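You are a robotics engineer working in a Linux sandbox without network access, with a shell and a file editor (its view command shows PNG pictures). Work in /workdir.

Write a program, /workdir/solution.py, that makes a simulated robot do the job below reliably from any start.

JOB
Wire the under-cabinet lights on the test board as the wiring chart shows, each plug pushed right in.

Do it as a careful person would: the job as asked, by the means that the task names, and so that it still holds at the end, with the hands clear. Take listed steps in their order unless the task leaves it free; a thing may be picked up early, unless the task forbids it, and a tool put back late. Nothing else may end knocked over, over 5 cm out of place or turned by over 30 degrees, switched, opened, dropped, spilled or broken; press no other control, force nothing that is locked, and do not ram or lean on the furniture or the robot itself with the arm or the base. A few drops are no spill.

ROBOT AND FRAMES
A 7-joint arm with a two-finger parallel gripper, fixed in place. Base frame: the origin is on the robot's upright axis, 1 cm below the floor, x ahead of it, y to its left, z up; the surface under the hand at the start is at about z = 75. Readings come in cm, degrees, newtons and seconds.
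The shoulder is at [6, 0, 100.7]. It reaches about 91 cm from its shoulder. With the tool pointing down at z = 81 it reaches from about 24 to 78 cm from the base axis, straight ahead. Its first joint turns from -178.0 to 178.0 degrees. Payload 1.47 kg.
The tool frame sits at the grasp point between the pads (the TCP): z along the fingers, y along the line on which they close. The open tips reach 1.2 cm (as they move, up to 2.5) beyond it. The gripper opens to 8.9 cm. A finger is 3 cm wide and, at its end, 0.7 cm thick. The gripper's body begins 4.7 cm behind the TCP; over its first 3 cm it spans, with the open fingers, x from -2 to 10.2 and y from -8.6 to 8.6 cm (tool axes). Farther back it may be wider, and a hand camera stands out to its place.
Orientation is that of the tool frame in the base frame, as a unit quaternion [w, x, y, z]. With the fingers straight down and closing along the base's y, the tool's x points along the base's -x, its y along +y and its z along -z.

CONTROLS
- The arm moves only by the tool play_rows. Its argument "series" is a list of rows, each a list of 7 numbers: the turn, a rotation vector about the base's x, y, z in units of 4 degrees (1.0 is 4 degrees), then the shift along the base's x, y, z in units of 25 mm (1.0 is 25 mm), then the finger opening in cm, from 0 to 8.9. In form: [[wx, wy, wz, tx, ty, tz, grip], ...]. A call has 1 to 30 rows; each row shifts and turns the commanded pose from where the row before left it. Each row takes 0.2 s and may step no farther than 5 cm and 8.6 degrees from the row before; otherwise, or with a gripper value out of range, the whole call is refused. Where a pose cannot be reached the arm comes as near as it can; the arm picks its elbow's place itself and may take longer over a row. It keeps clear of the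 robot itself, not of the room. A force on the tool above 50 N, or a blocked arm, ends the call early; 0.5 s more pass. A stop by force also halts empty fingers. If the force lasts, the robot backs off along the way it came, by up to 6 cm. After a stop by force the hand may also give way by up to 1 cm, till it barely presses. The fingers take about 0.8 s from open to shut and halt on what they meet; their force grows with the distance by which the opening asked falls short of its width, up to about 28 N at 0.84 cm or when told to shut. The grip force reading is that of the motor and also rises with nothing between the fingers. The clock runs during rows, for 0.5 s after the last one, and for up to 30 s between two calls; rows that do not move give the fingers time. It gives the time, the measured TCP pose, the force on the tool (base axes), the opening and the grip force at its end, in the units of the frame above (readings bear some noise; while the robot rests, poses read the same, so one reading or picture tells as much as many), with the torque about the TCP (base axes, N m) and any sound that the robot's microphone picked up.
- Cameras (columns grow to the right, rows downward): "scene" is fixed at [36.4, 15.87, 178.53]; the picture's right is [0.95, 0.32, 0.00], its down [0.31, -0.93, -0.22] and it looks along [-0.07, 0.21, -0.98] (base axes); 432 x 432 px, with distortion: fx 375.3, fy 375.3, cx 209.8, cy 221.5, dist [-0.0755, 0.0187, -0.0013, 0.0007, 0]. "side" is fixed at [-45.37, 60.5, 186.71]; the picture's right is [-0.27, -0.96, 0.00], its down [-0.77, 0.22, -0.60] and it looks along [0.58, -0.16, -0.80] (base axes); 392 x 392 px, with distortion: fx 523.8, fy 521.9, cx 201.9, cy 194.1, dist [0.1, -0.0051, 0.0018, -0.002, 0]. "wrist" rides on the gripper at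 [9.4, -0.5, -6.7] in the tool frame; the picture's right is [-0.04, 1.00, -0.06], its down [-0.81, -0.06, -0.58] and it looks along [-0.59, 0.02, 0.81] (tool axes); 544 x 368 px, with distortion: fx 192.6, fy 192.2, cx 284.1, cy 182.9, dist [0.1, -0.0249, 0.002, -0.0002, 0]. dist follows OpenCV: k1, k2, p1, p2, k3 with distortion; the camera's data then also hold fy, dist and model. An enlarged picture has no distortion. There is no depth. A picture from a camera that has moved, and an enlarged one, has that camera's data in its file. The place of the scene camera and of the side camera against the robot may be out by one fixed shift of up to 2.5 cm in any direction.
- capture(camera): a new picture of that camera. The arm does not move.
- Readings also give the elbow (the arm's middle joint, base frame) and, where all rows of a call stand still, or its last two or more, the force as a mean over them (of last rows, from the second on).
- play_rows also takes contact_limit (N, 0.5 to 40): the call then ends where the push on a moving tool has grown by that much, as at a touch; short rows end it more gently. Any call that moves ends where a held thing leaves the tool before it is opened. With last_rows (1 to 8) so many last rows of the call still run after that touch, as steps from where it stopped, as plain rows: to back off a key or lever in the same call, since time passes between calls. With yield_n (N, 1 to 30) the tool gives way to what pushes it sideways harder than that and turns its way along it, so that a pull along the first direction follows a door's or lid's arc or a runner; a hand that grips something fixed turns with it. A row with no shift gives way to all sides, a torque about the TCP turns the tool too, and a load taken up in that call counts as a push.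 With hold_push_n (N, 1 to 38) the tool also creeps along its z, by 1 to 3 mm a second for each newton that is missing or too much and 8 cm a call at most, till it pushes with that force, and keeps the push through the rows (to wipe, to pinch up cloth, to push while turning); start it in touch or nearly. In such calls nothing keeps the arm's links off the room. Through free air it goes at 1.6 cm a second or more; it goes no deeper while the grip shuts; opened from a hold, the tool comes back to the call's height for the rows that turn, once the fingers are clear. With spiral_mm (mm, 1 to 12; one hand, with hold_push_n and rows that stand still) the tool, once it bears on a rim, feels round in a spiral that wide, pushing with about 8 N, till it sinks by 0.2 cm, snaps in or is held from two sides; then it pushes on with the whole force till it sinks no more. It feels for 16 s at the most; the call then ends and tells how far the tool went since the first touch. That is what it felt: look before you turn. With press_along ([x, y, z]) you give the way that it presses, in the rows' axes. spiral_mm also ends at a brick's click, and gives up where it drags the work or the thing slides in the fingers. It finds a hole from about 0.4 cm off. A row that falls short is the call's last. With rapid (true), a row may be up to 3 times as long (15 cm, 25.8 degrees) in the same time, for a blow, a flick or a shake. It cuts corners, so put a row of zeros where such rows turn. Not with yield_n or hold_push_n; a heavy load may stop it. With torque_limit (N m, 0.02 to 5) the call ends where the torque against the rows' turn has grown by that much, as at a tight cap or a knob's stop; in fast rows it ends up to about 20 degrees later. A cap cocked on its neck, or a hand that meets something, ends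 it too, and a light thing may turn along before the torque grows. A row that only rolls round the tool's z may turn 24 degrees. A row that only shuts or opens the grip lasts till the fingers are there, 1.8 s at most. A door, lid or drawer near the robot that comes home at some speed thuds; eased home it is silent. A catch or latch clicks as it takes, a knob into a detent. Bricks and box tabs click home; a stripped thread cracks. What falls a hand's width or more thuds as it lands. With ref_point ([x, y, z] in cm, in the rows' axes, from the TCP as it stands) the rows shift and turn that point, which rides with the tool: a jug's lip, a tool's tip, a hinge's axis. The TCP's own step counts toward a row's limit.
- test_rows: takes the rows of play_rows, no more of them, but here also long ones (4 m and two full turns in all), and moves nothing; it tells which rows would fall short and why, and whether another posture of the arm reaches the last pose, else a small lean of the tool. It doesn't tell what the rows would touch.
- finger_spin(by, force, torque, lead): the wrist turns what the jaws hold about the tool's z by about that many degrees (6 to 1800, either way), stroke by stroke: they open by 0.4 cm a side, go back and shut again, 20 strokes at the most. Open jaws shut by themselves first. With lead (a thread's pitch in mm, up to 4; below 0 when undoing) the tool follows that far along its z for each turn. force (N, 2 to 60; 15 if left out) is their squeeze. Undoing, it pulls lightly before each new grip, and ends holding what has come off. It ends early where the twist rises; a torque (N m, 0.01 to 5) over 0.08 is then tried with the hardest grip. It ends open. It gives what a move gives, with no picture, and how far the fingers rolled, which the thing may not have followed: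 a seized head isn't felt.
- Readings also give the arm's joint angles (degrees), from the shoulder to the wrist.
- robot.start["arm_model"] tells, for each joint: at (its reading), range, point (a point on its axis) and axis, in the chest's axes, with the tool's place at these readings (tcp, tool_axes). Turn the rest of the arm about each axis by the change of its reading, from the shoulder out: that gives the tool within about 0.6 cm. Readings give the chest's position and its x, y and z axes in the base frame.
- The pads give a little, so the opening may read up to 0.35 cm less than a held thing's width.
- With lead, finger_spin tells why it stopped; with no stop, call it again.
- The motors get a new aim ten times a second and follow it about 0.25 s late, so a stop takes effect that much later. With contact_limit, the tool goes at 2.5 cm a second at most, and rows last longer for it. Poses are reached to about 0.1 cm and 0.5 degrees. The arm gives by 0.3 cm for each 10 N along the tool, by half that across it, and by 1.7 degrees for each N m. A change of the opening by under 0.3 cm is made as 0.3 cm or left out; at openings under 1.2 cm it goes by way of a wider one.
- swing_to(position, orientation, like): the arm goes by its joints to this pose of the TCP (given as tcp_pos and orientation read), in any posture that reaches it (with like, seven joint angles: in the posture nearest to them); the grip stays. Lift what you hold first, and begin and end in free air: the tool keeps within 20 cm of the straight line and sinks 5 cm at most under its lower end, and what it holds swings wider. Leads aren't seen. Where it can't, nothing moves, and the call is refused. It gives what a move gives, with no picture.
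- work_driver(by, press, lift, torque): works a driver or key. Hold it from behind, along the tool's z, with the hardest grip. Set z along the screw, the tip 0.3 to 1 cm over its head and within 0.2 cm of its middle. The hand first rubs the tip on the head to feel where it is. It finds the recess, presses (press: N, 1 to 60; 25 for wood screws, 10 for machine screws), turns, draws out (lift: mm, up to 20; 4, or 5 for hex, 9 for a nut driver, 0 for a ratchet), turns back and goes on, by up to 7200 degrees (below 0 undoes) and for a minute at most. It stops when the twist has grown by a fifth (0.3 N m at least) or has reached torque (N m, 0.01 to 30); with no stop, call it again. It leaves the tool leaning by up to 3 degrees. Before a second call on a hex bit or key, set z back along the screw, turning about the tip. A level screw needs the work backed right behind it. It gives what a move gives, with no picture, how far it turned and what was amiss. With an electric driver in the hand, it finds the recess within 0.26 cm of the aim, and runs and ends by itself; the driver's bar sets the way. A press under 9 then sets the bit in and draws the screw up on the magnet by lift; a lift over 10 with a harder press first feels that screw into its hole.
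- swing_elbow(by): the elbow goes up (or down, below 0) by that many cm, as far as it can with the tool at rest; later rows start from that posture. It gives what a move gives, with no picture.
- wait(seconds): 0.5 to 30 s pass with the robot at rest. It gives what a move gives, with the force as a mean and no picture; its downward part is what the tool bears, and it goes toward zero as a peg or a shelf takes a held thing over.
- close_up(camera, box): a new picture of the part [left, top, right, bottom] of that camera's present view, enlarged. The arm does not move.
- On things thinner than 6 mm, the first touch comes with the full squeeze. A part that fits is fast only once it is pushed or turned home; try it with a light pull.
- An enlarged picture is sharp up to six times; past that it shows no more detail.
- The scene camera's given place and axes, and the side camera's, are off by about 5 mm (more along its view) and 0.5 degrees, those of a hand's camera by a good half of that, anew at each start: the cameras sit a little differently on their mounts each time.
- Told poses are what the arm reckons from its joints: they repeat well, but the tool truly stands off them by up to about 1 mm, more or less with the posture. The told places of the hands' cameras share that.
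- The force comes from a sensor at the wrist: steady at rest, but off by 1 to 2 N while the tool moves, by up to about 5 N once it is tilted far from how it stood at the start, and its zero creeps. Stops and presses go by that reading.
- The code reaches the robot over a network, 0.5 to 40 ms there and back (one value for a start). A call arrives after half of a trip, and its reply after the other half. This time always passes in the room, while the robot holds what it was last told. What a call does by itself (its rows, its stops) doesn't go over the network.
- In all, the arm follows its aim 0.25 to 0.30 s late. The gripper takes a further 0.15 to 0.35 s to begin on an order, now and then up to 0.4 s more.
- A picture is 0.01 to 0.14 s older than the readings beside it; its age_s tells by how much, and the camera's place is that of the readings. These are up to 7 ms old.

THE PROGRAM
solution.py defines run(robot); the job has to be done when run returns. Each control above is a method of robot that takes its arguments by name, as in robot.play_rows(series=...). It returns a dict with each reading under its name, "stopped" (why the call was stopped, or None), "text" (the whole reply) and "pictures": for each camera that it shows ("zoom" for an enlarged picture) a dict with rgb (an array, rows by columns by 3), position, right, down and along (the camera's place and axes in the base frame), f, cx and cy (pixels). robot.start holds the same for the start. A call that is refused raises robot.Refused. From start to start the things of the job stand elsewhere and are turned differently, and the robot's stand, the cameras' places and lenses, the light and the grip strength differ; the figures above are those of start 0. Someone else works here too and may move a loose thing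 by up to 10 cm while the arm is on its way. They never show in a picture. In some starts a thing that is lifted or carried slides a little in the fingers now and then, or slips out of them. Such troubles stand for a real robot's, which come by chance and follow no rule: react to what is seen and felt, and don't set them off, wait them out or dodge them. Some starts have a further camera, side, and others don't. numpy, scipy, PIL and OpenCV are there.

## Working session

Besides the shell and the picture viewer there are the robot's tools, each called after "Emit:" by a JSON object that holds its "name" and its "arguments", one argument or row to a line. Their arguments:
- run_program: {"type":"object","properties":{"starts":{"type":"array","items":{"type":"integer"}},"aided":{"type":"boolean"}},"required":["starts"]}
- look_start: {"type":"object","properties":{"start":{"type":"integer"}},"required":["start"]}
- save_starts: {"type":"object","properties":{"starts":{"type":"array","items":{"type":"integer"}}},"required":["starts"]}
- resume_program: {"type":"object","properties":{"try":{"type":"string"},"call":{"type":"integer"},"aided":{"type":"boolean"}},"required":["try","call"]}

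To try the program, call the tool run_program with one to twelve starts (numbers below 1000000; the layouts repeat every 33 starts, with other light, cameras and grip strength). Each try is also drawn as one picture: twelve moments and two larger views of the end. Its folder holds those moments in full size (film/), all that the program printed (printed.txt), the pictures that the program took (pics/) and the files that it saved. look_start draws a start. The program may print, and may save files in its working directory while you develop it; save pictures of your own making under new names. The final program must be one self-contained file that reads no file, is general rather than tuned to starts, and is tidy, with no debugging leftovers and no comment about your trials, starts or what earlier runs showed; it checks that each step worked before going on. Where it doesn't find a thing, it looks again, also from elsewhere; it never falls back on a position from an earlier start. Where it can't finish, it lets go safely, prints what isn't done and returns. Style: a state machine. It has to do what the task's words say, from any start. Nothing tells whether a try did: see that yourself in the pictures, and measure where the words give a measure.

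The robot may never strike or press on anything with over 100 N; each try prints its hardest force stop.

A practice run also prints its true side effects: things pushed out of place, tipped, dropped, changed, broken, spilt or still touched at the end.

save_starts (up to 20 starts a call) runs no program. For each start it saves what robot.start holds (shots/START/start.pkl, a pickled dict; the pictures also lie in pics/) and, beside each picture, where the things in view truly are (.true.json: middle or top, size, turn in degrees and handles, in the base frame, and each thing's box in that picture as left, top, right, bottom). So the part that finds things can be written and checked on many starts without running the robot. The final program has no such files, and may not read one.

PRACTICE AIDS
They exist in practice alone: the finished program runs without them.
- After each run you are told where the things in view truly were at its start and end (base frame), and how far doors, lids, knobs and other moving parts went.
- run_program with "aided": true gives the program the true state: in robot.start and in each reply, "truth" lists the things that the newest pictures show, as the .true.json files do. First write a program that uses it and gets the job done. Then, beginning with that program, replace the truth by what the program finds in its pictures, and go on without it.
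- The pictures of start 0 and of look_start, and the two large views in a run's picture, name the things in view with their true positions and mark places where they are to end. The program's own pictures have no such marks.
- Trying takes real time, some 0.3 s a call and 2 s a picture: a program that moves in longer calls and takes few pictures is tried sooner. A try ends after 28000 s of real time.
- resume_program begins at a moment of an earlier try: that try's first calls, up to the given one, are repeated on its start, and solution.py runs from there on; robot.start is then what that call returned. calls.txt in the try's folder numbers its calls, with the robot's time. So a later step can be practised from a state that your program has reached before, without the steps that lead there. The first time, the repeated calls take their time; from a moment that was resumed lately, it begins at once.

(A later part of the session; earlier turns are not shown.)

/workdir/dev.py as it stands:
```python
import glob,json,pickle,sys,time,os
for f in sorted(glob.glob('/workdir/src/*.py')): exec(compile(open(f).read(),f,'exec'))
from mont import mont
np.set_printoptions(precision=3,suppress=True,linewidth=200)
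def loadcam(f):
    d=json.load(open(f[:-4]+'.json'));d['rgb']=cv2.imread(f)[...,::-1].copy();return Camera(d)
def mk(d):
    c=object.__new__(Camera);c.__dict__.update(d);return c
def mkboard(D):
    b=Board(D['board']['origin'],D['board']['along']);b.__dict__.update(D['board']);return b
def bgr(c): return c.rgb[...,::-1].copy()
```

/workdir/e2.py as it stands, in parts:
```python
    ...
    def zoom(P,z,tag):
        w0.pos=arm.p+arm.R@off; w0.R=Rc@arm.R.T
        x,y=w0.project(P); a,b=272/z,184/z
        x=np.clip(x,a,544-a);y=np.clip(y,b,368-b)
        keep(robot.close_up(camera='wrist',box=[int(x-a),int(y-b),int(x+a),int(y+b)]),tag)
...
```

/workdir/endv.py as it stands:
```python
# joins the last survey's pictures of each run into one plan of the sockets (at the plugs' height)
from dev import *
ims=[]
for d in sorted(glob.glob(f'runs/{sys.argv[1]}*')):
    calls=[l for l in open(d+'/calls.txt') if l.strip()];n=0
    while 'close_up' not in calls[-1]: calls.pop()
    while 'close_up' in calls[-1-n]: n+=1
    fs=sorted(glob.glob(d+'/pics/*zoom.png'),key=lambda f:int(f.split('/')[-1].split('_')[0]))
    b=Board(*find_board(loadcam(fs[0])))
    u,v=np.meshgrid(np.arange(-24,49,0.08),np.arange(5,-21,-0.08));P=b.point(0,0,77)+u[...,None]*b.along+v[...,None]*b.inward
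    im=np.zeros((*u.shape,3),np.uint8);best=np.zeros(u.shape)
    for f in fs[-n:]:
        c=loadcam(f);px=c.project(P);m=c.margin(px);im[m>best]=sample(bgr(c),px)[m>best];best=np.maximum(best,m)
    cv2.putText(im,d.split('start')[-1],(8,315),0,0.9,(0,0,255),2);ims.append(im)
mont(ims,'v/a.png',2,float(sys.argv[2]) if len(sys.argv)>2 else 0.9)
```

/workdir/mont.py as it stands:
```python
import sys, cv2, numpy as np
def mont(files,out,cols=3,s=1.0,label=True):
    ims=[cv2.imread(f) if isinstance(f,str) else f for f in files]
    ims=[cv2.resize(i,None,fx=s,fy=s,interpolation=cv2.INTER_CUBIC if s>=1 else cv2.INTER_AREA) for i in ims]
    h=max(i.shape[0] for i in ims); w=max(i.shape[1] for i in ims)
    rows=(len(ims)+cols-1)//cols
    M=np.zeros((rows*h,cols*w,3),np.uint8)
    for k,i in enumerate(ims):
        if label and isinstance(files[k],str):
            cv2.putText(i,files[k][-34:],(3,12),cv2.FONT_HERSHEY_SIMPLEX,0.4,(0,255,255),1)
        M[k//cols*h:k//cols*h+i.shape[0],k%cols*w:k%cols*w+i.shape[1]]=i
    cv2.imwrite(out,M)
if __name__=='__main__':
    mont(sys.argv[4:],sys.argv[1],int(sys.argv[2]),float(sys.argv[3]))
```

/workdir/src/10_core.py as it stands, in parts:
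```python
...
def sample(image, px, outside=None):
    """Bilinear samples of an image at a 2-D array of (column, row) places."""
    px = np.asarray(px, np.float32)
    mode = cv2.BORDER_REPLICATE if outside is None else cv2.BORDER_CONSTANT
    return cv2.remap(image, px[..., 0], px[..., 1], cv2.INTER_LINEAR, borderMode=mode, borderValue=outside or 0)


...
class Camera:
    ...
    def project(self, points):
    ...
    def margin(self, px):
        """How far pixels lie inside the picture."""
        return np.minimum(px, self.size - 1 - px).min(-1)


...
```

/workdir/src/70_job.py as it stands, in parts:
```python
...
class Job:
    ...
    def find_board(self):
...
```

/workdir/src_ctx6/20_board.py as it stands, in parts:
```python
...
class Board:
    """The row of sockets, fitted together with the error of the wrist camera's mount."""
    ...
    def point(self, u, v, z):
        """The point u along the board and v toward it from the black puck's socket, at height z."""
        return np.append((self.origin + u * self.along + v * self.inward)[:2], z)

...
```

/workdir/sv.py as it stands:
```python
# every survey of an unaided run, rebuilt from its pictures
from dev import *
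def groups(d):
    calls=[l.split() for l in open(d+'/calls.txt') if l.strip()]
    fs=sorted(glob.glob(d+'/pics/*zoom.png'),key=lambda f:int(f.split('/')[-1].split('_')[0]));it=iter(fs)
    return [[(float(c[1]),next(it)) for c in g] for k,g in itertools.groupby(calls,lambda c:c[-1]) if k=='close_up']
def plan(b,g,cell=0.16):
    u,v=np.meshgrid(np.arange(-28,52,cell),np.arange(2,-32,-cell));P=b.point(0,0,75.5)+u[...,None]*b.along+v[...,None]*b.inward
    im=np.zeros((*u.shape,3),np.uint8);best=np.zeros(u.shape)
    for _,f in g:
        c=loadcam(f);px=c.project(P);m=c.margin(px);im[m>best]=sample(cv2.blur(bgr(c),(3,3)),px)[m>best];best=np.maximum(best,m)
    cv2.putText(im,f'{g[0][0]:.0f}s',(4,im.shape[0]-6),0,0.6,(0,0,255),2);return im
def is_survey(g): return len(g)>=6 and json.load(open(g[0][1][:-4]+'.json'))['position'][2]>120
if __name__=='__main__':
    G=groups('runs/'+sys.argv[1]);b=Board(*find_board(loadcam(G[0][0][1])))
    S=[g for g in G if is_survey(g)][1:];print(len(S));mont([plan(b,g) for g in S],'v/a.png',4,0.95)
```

```bash
cd /workdir && python3 endv.py 042 0.7; cat > rounds.py <<'E'
# per round of an unaided run: '.' nothing inspected (a pull or a second look), 'm' inspected but not carried to a socket, 'I' insertion tried
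from sv import *
for d in sorted(glob.glob(f'runs/{sys.argv[1]}*')):
    G=groups(d);I=[i for i,g in enumerate(G) if is_survey(g)][1:]
    s=''.join({0:'.',2:'m',3:'I'}.get(b-a-1,'?') for a,b in zip(I,I[1:]));print(d.split('start')[-1],s,len(s),'rounds',s.count('I'),'insertions')
E
python3 rounds.py 042
```

```text
4015 IIIIIIIIIIII 12 rounds 12 insertions
4016 IIIIIIIII.III 13 rounds 12 insertions
4017 IIIIIIIIIIII 12 rounds 12 insertions
4018 IIIIIIIIII.II 13 rounds 12 insertions
4019 II.IIIIIIII..I.I 16 rounds 12 insertions
4042 .II.II.IIIII.I...II 19 rounds 12 insertions
4043 .II.IIIII.I..I.I.I...I 22 rounds 12 insertions
```

View /workdir/v/a.png

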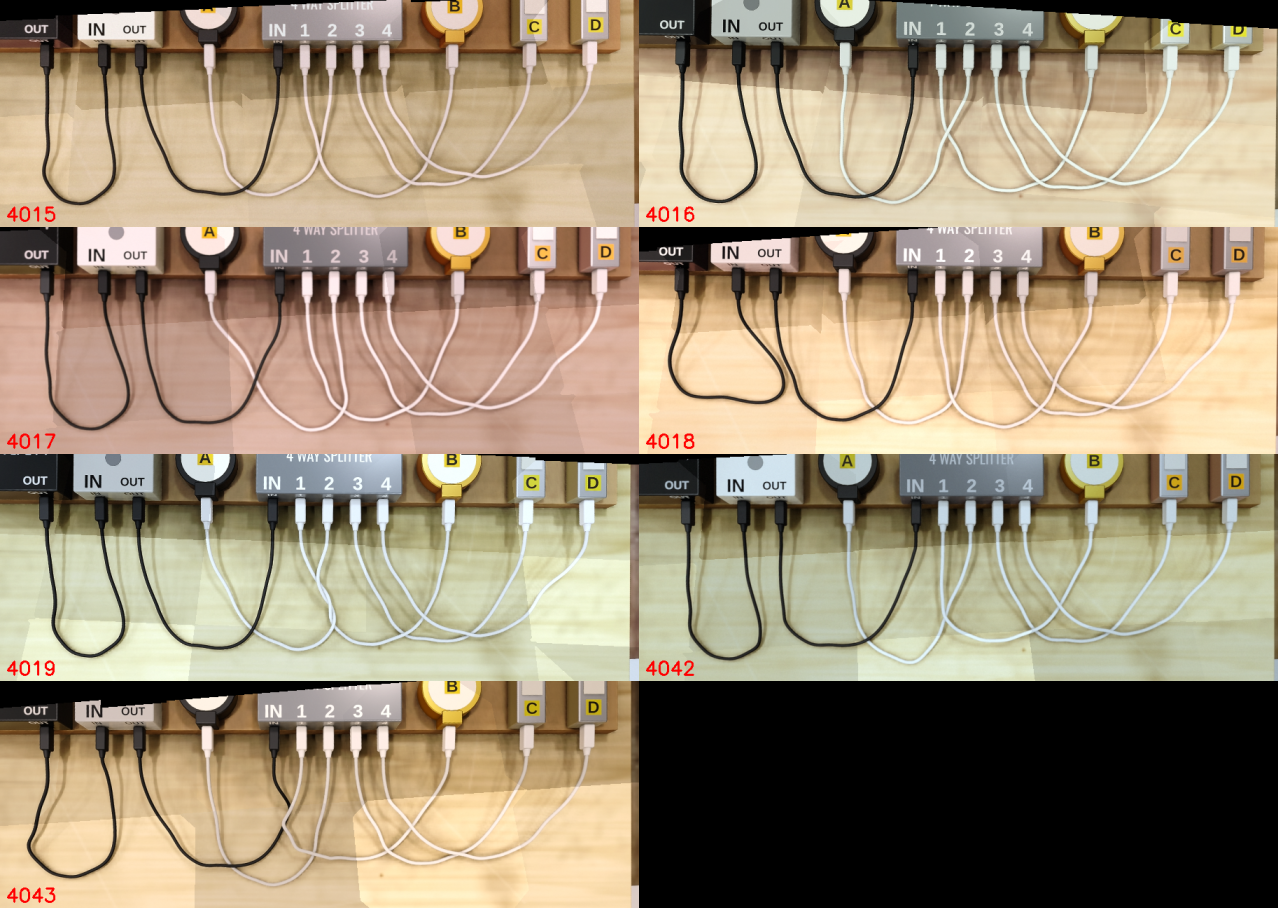

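```bash
cd /workdir && md5sum solution.py final_v2.py && wc -l solution.py && ls
```

```text
37db6be0749eb5b16c88b5ab99c9284c  solution.py
37db6be0749eb5b16c88b5ab99c9284c  final_v2.py
1820 solution.py
__pycache__
base.py
board.py
boards.pkl
build.sh
ctx.py
dev.py
e10.py
e11.py
e12.py
e13.py
e2.py
e3.py
e4.py
e5.py
e6.py
e7.py
e8.py
e9.py
ed.py
endv.py
ev.py
exp.sh
fin.py
final_v1.py
final_v2.py
fits.pkl
harness.py
ins.py
lg.sh
light.pkl
mk.sh
mont.py
pics
rounds.py
runs
rv.py
seq.py
shots
sock.py
sock0.pkl
sock10.pkl
sock13.pkl
sock21.pkl
sock38.pkl
solution.py
src
src_ctx3
src_ctx4
src_ctx5
src_ctx6
start0
sv.py
t1.py
t10.py
t11.py
t12.py
t13.py
t14.py
t15.py
t16.py
t17.py
t18.py
t2.py
t20.py
t21.py
t22.py
t23.py
t24.py
t25.py
t26.py
t27.py
t28.py
t29.py
t3.py
t30.py
t31.py
t32.py
t33.py
t34.py
t35.py
t36.py
t37.py
t38.py
t4.py
t40.py
t41.py
t42.py
t43.py
t44.py
t5.py
t6.py
t7.py
t8.py
t9.py
tv.py
v
```

Emit:
{"name": "run_program", "arguments": {
  "starts": [4020,4021,4022,4023,4024,4025,4026]
}}

```text
start 4020: the program ran to its end; ended at 680 s after 600 calls; force stops 0; side effects: none; picture: runs/043_start4020/film.png
truly, at the start (base frame, cm): black lead middle [17.6, 57.8, 74.6]; black lead plug middle [19.2, 70.0, 74.8], turned -19.0 degrees; black lead plug middle [22.9, 64.9, 74.8], turned -8.0 degrees; black lead middle [25.7, 51.5, 74.5]; black lead plug middle [31.0, 61.5, 74.8], turned -43.0 degrees; black lead plug middle [35.7, 56.2, 74.8], turned -50.0 degrees; white lead middle [27.8, 39.6, 74.5]; white lead plug middle [34.2, 48.4, 74.8], turned -61.0 degrees; white lead plug middle [40.2, 41.2, 74.8], turned -69.0 degrees; white lead middle [45.6, 24.8, 74.7]; white lead plug middle [43.9, 36.0, 74.8], turned -21.0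 degrees; white lead plug middle [56.0, 31.4, 74.8], turned -56.0 degrees; white lead middle [46.6, 17.8, 74.6]; white lead plug middle [47.6, 28.4, 74.8], turned -29.0 degrees; white lead plug middle [54.9, 26.2, 74.8], turned -31.0 degrees; white lead middle [57.6, 7.6, 74.5]
truly, at the end (base frame, cm): black lead middle [23.5, 58.4, 75.8]; black lead plug middle [28.1, 68.3, 77.2], turned -44.0 degrees; black lead plug middle [32.9, 63.7, 77.2], turned -44.0 degrees; black lead middle [34.7, 47.9, 75.8]; black lead plug middle [35.9, 60.8, 77.2], turned -43.0 degrees; black lead plug middle [47.4, 49.6, 77.2], turned -44.0 degrees; white lead middle [39.5, 42.7, 75.7]; white lead plug middle [41.6, 55.3, 77.2], turned -43.0 degrees; white lead plug middle [51.6, 45.5, 77.2], turned -44.0 degrees; white lead middle [49.1, 34.5, 75.8]; white lead plug middle [49.5, 47.6, 77.2], turned -43.0 degrees; white lead plug middle [61.8, 35.9, 77.2], turned -44.0 degrees; white lead middle [54.5, 29.6, 75.7]; white lead plug middle [53.8, 43.5, 77.2], turned -43.0 degrees; white lead plug middle [68.5, 29.9, 77.2], turned -44.0 degrees; white lead middle [58.5, 26.7, 75.9]
All six leads are plugged in as the chart shows.

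start 4021: the program ran to its end; ended at 753 s after 739 calls; force stops 0; side effects: none; picture: runs/043_start4021/film.png
truly, at the start (base frame, cm): black lead middle [8.7, 62.4, 75.3]; black lead plug middle [8.8, 73.3, 75.6], turned 3.0 degrees; black lead plug middle [18.9, 68.9, 75.6], turned -45.0 degrees; black lead middle [12.3, 59.8, 75.4]; black lead plug middle [20.2, 65.2, 75.6], turned -76.0 degrees; black lead plug middle [24.8, 60.1, 75.6], turned -68.0 degrees; white lead middle [25.3, 45.3, 75.2]; white lead plug middle [30.5, 55.3, 75.6], turned -49.0 degrees; white lead plug middle [31.7, 53.2, 75.6], turned -18.0 degrees; white lead middle [34.6, 35.1, 75.2]; white lead plug middle [34.9, 46.7, 75.6], turned -20.0 degrees; white lead plug middle [45.7, 41.0, 75.6], turned -49.0 degrees; white lead middle [36.5, 25.4, 75.4]; white lead plug middle [37.4, 37.6, 75.6], turned -30.0 degrees; white lead plug middle [47.8, 30.5, 75.6], turned -33.0 degrees; white lead middle [63.0, 13.5, 74.3]
truly, at the end (base frame, cm): black lead middle [16.3, 64.2, 77.1]; black lead plug middle [20.3, 74.6, 78.0], turned -43.0 degrees; black lead plug middle [25.0, 70.2, 78.1], turned -43.0 degrees; black lead middle [25.5, 56.4, 76.9]; black lead plug middle [28.2, 67.2, 78.0], turned -43.0 degrees; black lead plug middle [39.6, 56.5, 78.1], turned -44.0 degrees; white lead middle [32.0, 49.2, 76.5]; white lead plug middle [33.9, 61.9, 78.0], turned -43.0 degrees; white lead plug middle [44.1, 52.3, 78.1], turned -43.0 degrees; white lead middle [41.4, 41.4, 76.4]; white lead plug middle [41.9, 54.4, 78.0], turned -42.0 degrees; white lead plug middle [54.4, 42.8, 78.0], turned -43.0 degrees; white lead middle [47.0, 36.4, 76.5];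 white lead plug middle [46.4, 50.2, 78.0], turned -42.0 degrees; white lead plug middle [61.0, 36.7, 78.0], turned -43.0 degrees; white lead middle [50.7, 33.6, 76.7]
All six leads are plugged in as the chart shows.

start 4022: the program ran to its end; ended at 1080 s after 1129 calls; force stops 0; side effects: none; picture: runs/043_start4022/film.png
truly, at the start (base frame, cm): black lead middle [3.8, 52.8, 74.2]; black lead plug middle [1.3, 64.9, 74.5], turned -20.0 degrees; black lead plug middle [16.0, 58.6, 74.5], turned -40.0 degrees; black lead middle [13.3, 53.1, 74.4]; black lead plug middle [20.9, 62.1, 74.5], turned -74.0 degrees; black lead plug middle [25.9, 50.6, 74.5], turned -81.0 degrees; white lead middle [21.1, 48.2, 74.2]; white lead plug middle [28.1, 53.9, 74.5], turned -99.0 degrees; white lead plug middle [33.4, 50.4, 74.5], turned -60.0 degrees; white lead middle [36.1, 40.1, 74.2]; white lead plug middle [34.9, 49.2, 74.5], turned -51.0 degrees; white lead plug middle [50.0, 45.4, 74.5], turned -72.0 degrees; white lead middle [48.8, 33.0, 74.3]; white lead plug middle [42.8, 45.9, 74.6], turned 5.0 degrees; white lead plug middle [58.5, 39.9, 74.5], turned 5.0 degrees; white lead middle [50.6, 23.9, 74.2]
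truly, at the end (base frame, cm): black lead middle [15.9, 64.0, 75.6]; black lead plug middle [20.6, 73.7, 77.0], turned -41.0 degrees; black lead plug middle [25.5, 69.4, 77.0], turned -41.0 degrees; black lead middle [28.0, 53.6, 75.5]; black lead plug middle [28.7, 66.6, 77.0], turned -41.0 degrees; black lead plug middle [40.5, 56.2, 77.0], turned -42.0 degrees; white lead middle [33.4, 48.5, 75.4]; white lead plug middle [34.6, 61.4, 77.0], turned -41.0 degrees; white lead plug middle [45.1, 52.1, 77.0], turned -41.0 degrees; white lead middle [53.1, 33.6, 75.7]; white lead plug middle [49.8, 48.0, 77.0], turned -40.0 degrees; white lead plug middle [67.9, 32.6, 77.0], turned -43.0 degrees; white lead middle [48.4, 36.4, 75.4]; white lead plug middle [47.4, 50.1, 77.0], turned -41.0 degrees; white lead plug middle [62.5, 37.1, 77.0], turned -41.0 degrees; white lead middle [46.0, 42.0, 75.5]
All six leads are plugged in as the chart shows.

start 4023: the program ran to its end; ended at 819 s after 745 calls; force stops 0; side effects: none; picture: runs/043_start4023/film.png
truly, at the start (base frame, cm): black lead middle [15.5, 62.1, 74.0]; black lead plug middle [18.9, 75.0, 74.2], turned -39.0 degrees; black lead plug middle [27.8, 61.8, 74.2], turned -64.0 degrees; black lead middle [18.7, 52.8, 73.9]; black lead plug middle [25.6, 62.8, 74.2], turned -44.0 degrees; black lead plug middle [27.5, 56.9, 74.2], turned -47.0 degrees; white lead middle [27.3, 41.1, 73.9]; white lead plug middle [35.5, 50.8, 74.2], turned -52.0 degrees; white lead plug middle [34.7, 45.6, 74.2], turned -41.0 degrees; white lead middle [36.8, 39.1, 73.9]; white lead plug middle [40.5, 49.5, 74.2], turned -38.0 degrees; white lead plug middle [46.1, 45.0, 74.2], turned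 -38.0 degrees; white lead middle [49.0, 24.4, 73.9]; white lead plug middle [58.6, 31.5, 74.2], turned -71.0 degrees; white lead plug middle [56.5, 28.4, 74.2], turned -33.0 degrees; white lead middle [58.6, 20.6, 73.9]
truly, at the end (base frame, cm): black lead middle [35.7, 49.8, 76.3]; black lead plug middle [47.9, 49.7, 76.6], turned -46.0 degrees; black lead plug middle [36.9, 61.2, 76.6], turned 29.0 degrees; black lead middle [24.5, 58.8, 75.2]; black lead plug middle [29.3, 68.9, 76.6], turned -45.0 degrees; black lead plug middle [34.0, 64.1, 76.6], turned -45.0 degrees; white lead middle [40.3, 42.6, 75.0]; white lead plug middle [42.4, 55.5, 76.6], turned -45.0 degrees; white lead plug middle [52.1, 45.4, 76.6], turned -46.0 degrees; white lead middle [49.0, 34.6, 75.1]; white lead plug middle [50.0, 47.5, 76.6], turned -45.0 degrees; white lead plug middle [61.9, 35.4, 76.6], turned -46.0 degrees; white lead middle [55.4, 28.7, 75.0]; white lead plug middle [54.2, 43.2, 76.6], turned -45.0 degrees; white lead plug middle [68.4, 29.2, 76.6], turned -46.0 degrees; white lead middle [57.8, 27.0, 75.3]
All six leads are plugged in as the chart shows.

start 4024: the program ran to its end; ended at 811 s after 819 calls; force stops 0; side effects: none; picture: runs/043_start4024/film.png
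truly, at the start (base frame, cm): black lead middle [1.0, 53.1, 74.4]; black lead plug middle [13.3, 56.8, 74.7], turned -80.0 degrees; black lead plug middle [8.8, 51.5, 74.7], turned -70.0 degrees; black lead middle [16.6, 49.8, 74.4]; black lead plug middle [28.5, 52.2, 74.7], turned -99.0 degrees; black lead plug middle [25.6, 47.9, 74.7], turned -77.0 degrees; white lead middle [23.2, 29.9, 74.5]; white lead plug middle [31.9, 40.0, 74.7], turned -40.0 degrees; white lead plug middle [33.9, 27.7, 74.8], turned -64.0 degrees; white lead middle [32.6, 29.1, 74.4]; white lead plug middle [40.5, 36.8, 74.7], turned -65.0 degrees; white lead plug middle [43.6, 30.3, 74.7], turned -65.0 degrees; white lead middle [48.4, 17.7, 74.4]; white lead plug middle [56.3, 24.0, 74.7], turned -37.0 degrees; white lead plug middle [59.4, 19.7, 74.7], turned -67.0 degrees; white lead middle [42.2, 8.7, 74.4]
truly, at the end (base frame, cm): black lead middle [19.4, 52.7, 75.6]; black lead plug middle [23.7, 62.7, 77.1], turned -43.0 degrees; black lead plug middle [28.6, 58.3, 77.2], turned -42.0 degrees; black lead middle [31.0, 42.2, 75.8]; black lead plug middle [31.6, 55.5, 77.2], turned -42.0 degrees; black lead plug middle [43.2, 44.6, 77.1], turned -43.0 degrees; white lead middle [35.1, 37.9, 75.6]; white lead plug middle [37.4, 50.1, 77.2], turned -42.0 degrees; white lead plug middle [47.7, 40.6, 77.2], turned -43.0 degrees; white lead middle [44.8, 30.0, 75.5]; white lead plug middle [45.5, 42.6, 77.2], turned -42.0 degrees; white lead plug middle [58.0, 31.1, 77.2], turned -43.0 degrees; white lead middle [50.9, 24.6, 75.6]; white lead plug middle [49.9, 38.5, 77.2], turned -42.0 degrees; white lead plug middle [64.8, 25.2, 77.2], turned -43.0 degrees; white lead middle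 [55.3, 21.4, 75.8]
All six leads are plugged in as the chart shows.

start 4025: the program ran to its end; ended at 773 s after 878 calls; force stops 0; side effects: none; picture: runs/043_start4025/film.png
truly, at the start (base frame, cm): black lead middle [8.1, 50.0, 73.4]; black lead plug middle [9.4, 59.9, 73.7], turned -11.0 degrees; black lead plug middle [16.1, 58.6, 73.7], turned -31.0 degrees; black lead middle [16.4, 30.9, 73.4]; black lead plug middle [21.1, 37.2, 73.7], turned -96.0 degrees; black lead plug middle [28.8, 34.8, 73.7], turned -66.0 degrees; white lead middle [32.1, 17.6, 73.4]; white lead plug middle [31.9, 25.4, 73.7], turned -54.0 degrees; white lead plug middle [41.1, 28.3, 73.7], turned -23.0 degrees; white lead middle [42.4, 16.8, 73.6]; white lead plug middle [47.2, 25.6, 73.7], turned -59.0 degrees; white lead plug middle [55.2, 19.2, 73.7], turned -69.0 degrees; white lead middle [40.2, 8.9, 73.4]; white lead plug middle [45.6, 20.1, 73.7], turned -42.0 degrees; white lead plug middle [50.9, 11.4, 73.7], turned -44.0 degrees; white lead middle [52.7, 0.2, 73.4]
truly, at the end (base frame, cm): black lead middle [17.6, 48.7, 74.6]; black lead plug middle [22.8, 57.9, 76.2], turned -43.0 degrees; black lead plug middle [27.5, 53.4, 76.2], turned -43.0 degrees; black lead middle [29.8, 37.3, 74.6]; black lead plug middle [30.6, 50.5, 76.2], turned -43.0 degrees; black lead plug middle [42.0, 39.7, 76.2], turned -43.0 degrees; white lead middle [34.4, 32.4, 74.8]; white lead plug middle [36.3, 45.1, 76.2], turned -43.0 degrees; white lead plug middle [46.4, 35.4, 76.2], turned -43.0 degrees; white lead middle [48.8, 20.6, 74.6]; white lead plug middle [48.7, 33.3, 76.2], turned -43.0 degrees; white lead plug middle [63.3, 19.8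, 76.2], turned -44.0 degrees; white lead middle [45.3, 23.4, 74.7]; white lead plug middle [44.2, 37.6, 76.2], turned -42.0 degrees; white lead plug middle [56.7, 25.8, 76.1], turned -43.0 degrees; white lead middle [53.3, 16.3, 74.9]
All six leads are plugged in as the chart shows.

start 4026: the program ran to its end; ended at 1153 s after 998 calls; force stops 0; side effects: none; picture: runs/043_start4026/film.png
truly, at the start (base frame, cm): black lead middle [0.3, 55.9, 75.2]; black lead plug middle [7.2, 66.1, 75.5], turned -57.0 degrees; black lead plug middle [10.6, 57.4, 75.5], turned -59.0 degrees; black lead middle [19.5, 37.6, 75.2]; black lead plug middle [20.2, 47.6, 75.5], turned -56.0 degrees; black lead plug middle [27.6, 46.0, 75.5], turned -6.0 degrees; white lead middle [34.4, 38.0, 75.3]; white lead plug middle [35.3, 49.5, 75.5], turned -23.0 degrees; white lead plug middle [41.9, 46.6, 75.6], turned -22.0 degrees; white lead middle [37.6, 37.7, 75.4]; white lead plug middle [45.2, 40.9, 75.7], turned -117.0 degrees; white lead plug middle [48.5, 39.3, 75.5], turned -65.0 degrees; white lead middle [36.5, 29.2, 75.5]; white lead plug middle [46.1, 32.7, 75.6], turned -100.0 degrees; white lead plug middle [47.5, 28.6, 75.5], turned -70.0 degrees; white lead middle [50.0, 20.2, 75.2]
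truly, at the end (base frame, cm): black lead middle [19.5, 58.2, 76.6]; black lead plug middle [22.9, 68.6, 78.0], turned -39.0 degrees; black lead plug middle [28.1, 64.5, 78.0], turned -39.0 degrees; black lead middle [31.4, 48.8, 76.5]; black lead plug middle [31.3, 61.9, 78.0], turned -39.0 degrees; black lead plug middle [43.7, 51.8, 78.0], turned -39.0 degrees; white lead middle [36.3, 44.3, 76.3]; white lead plug middle [37.5, 56.9, 78.0], turned -39.0 degrees; white lead plug middle [48.3, 48.0, 78.0], turned -39.0 degrees; white lead middle [52.1, 33.5, 76.5]; white lead plug middle [50.6, 46.1, 78.0], turned -38.0 degrees; white lead plug middle [66.4, 33.9, 78.0], turned -40.0 degrees; white lead middle [57.4, 31.5, 77.5]; white lead plug middle [72.0, 29.7, 78.0], turned -42.0 degrees; white lead plug middle [53.0, 44.3, 78.0], turned -38.0 degrees; white lead middle [49.0, 35.5, 76.8]
All six leads are plugged in as the chart shows.
```

```bash
cd /workdir && python3 rounds.py 043; python3 endv.py 043 0.7; cat runs/043_start4023/printed.txt; ls runs/043_start4023 runs/043_start4023/film
```

```text
4020 IIIIIIIIIIII 12 rounds 12 insertions
4021 IIII.IIIIII.II 14 rounds 12 insertions
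4022 IIImI.I..III.II.m.I.....I 25 rounds 12 insertions
4023 IIIIIIIIII..II 14 rounds 12 insertions
4024 II.I..II.IIIIIII 16 rounds 12 insertions
4025 IIIIIIII.I.III 14 rounds 12 insertions
4026 IIII..IIIIII......I........I 28 rounds 12 insertions
All six leads are plugged in as the chart shows.
runs/043_start4023:
calls.txt
film
film.png
pics
printed.txt
solution.py

runs/043_start4023/film:
00_0s.png
01_29s.png
02_55s.png
03_110s.png
04_149s.png
05_189s.png
06_238s.png
07_305s.png
08_381s.png
09_532s.png
10_669s.png
11_819s.png
```

View /workdir/v/a.png

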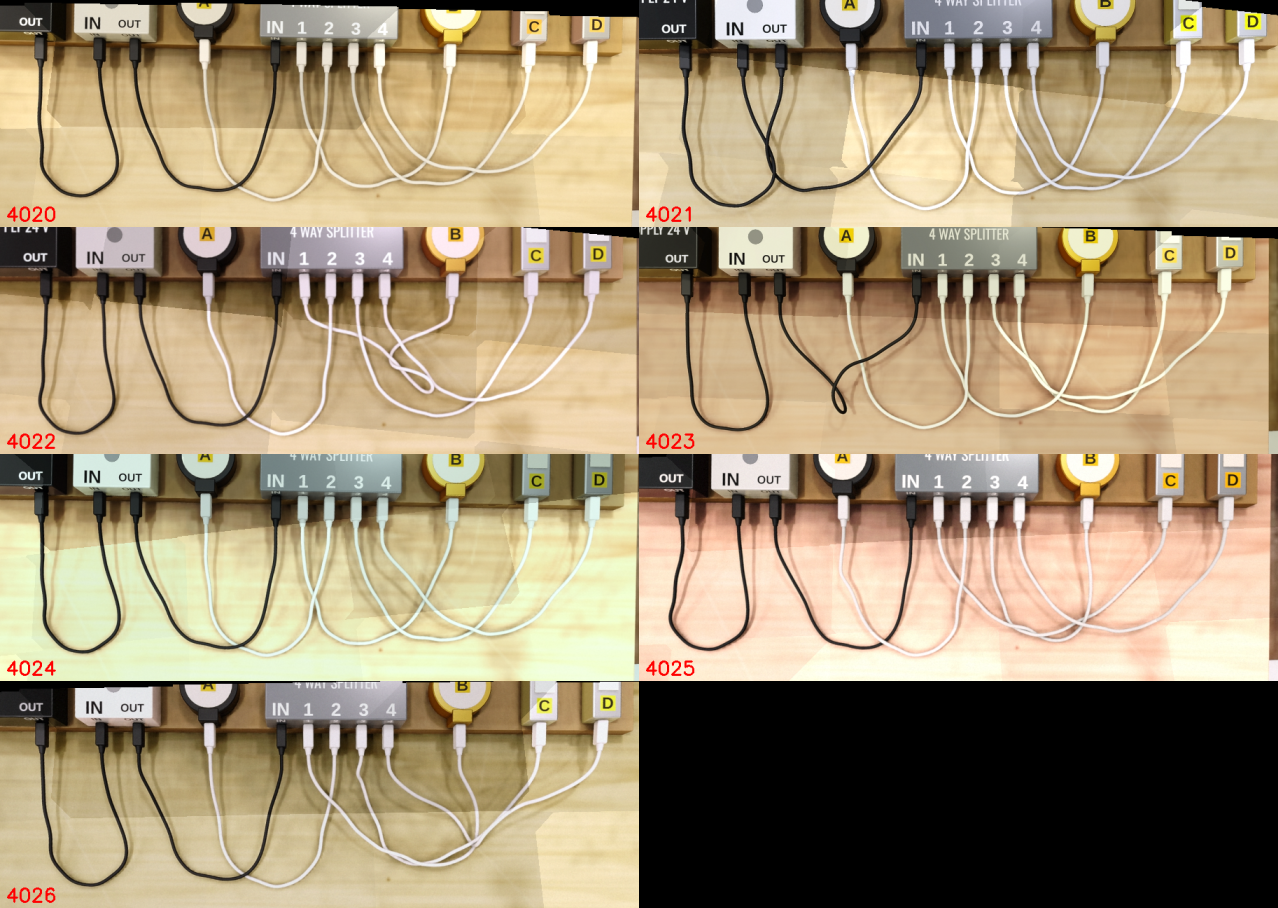

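```bash
cd /workdir && cat endv.py; ls runs/043_start4023/pics | tail -20; tail -30 runs/043_start4023/calls.txt | cut -c1-220
```

```text
# joins the last survey's pictures of each run into one plan of the sockets (at the plugs' height)
from dev import *
ims=[]
for d in sorted(glob.glob(f'runs/{sys.argv[1]}*')):
    calls=[l for l in open(d+'/calls.txt') if l.strip()];n=0
    while 'close_up' not in calls[-1]: calls.pop()
    while 'close_up' in calls[-1-n]: n+=1
    fs=sorted(glob.glob(d+'/pics/*zoom.png'),key=lambda f:int(f.split('/')[-1].split('_')[0]))
    b=Board(*find_board(loadcam(fs[0])))
    u,v=np.meshgrid(np.arange(-24,49,0.08),np.arange(5,-21,-0.08));P=b.point(0,0,77)+u[...,None]*b.along+v[...,None]*b.inward
    im=np.zeros((*u.shape,3),np.uint8);best=np.zeros(u.shape)
    for f in fs[-n:]:
        c=loadcam(f);px=c.project(P);m=c.margin(px);im[m>best]=sample(bgr(c),px)[m>best];best=np.maximum(best,m)
    cv2.putText(im,d.split('start')[-1],(8,315),0,0.9,(0,0,255),2);ims.append(im)
mont(ims,'v/a.png',2,float(sys.argv[2]) if len(sys.argv)>2 else 0.9)
783_zoom.json
783_zoom.png
784_zoom.json
784_zoom.png
785_zoom.json
785_zoom.png
786_zoom.json
786_zoom.png
787_zoom.json
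787_zoom.png
788_zoom.json
788_zoom.png
789_zoom.json
789_zoom.png
790_zoom.json
790_zoom.png
791_zoom.json
791_zoom.png
792_zoom.json
792_zoom.png
716 799.6 s play_rows
717 800.6 s play_rows
718 801.6 s play_rows
719 802.6 s play_rows
720 803.6 s play_rows
721 804.5 s play_rows
722 805.9 s play_rows
723 807.3 s play_rows
724 815.6 s play_rows
725 818.6 s play_rows
726 818.6 s close_up
727 818.7 s close_up
728 818.7 s close_up
729 818.8 s close_up
730 818.8 s close_up
731 818.9 s close_up
732 818.9 s close_up
733 818.9 s close_up
734 819.0 s close_up
735 819.0 s close_up
736 819.1 s close_up
737 819.1 s close_up
738 819.1 s close_up
739 819.2 s close_up
740 819.2 s close_up
741 819.3 s close_up
742 819.3 s close_up
743 819.4 s close_up
744 819.4 s close_up
745 819.4 s close_up
```

View /workdir/runs/043_start4023/film.png

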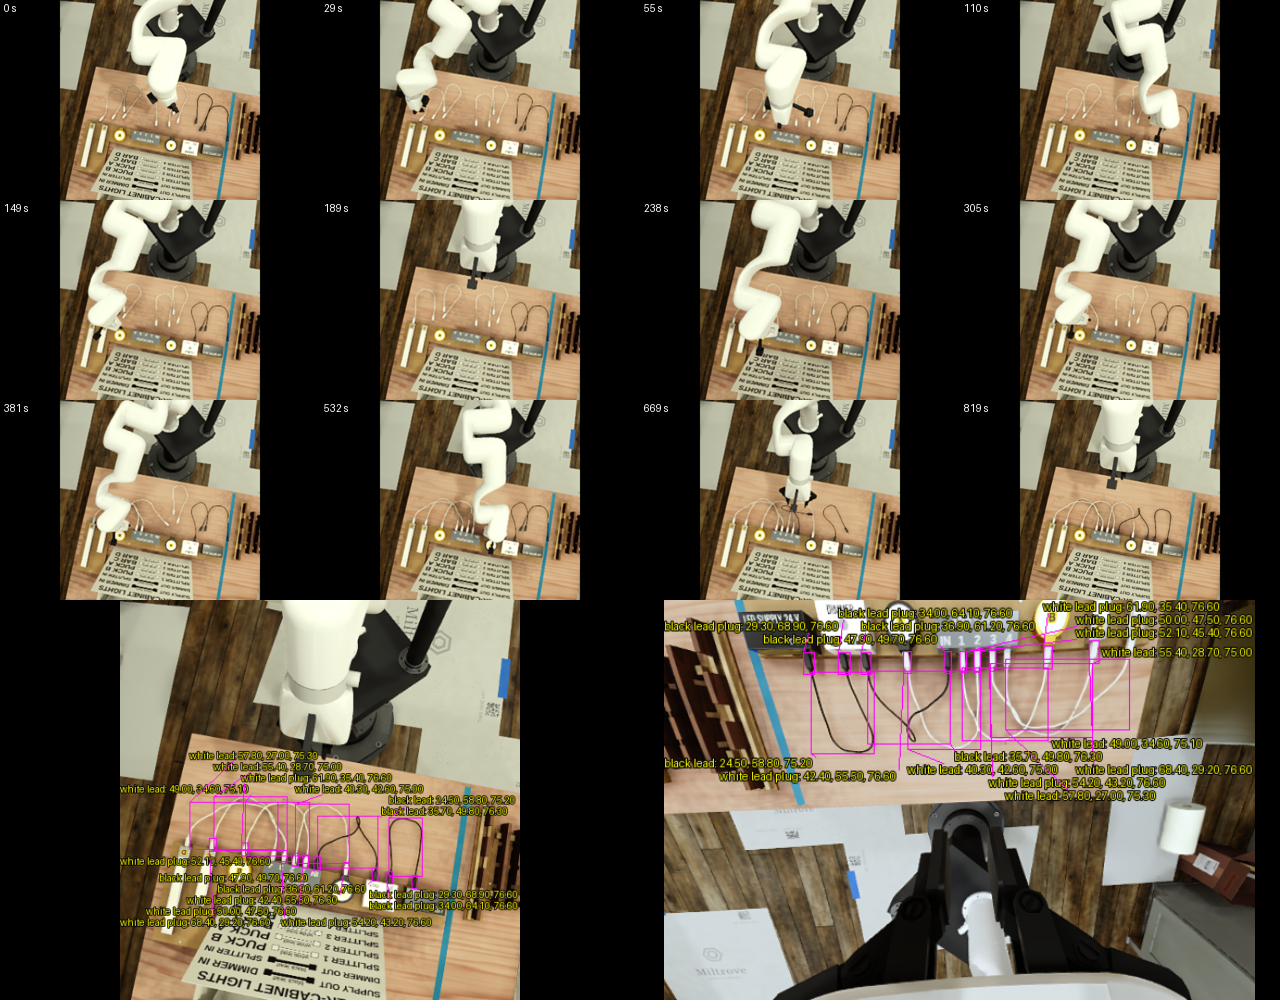

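```bash
cd /workdir && cat > t45.py <<'E'
from dev import *
d='runs/043_start4023'
fs=sorted(glob.glob(d+'/pics/*zoom.png'),key=lambda f:int(f.split('/')[-1].split('_')[0]))
b=Board(*find_board(loadcam(fs[0])))
u,v=np.meshgrid(np.arange(-22,10,0.025),np.arange(3,-7,-0.025));P=b.point(0,0,77)+u[...,None]*b.along+v[...,None]*b.inward
im=np.zeros((*u.shape,3),np.uint8);best=np.zeros(u.shape)
for f in fs[-20:]:
    c=loadcam(f);px=c.project(P);m=c.margin(px);im[m>best]=sample(bgr(c),px)[m>best];best=np.maximum(best,m)
cv2.imwrite('v/a.png',im)
p=np.array([[29.3,68.9],[34.0,64.1],[36.9,61.2],[42.4,55.5],[47.9,49.7],[50.0,47.5],[52.1,45.4],[54.2,43.2],[61.9,35.4]])
m=p.mean(0);U,S,V=np.linalg.svd(p-m);print(np.round((p-m)@V[1],2))
E
python3 t45.py
```

```text
[ 0.03 -0.   -0.07 -0.05  0.04  0.06  0.01  0.04 -0.06]
```

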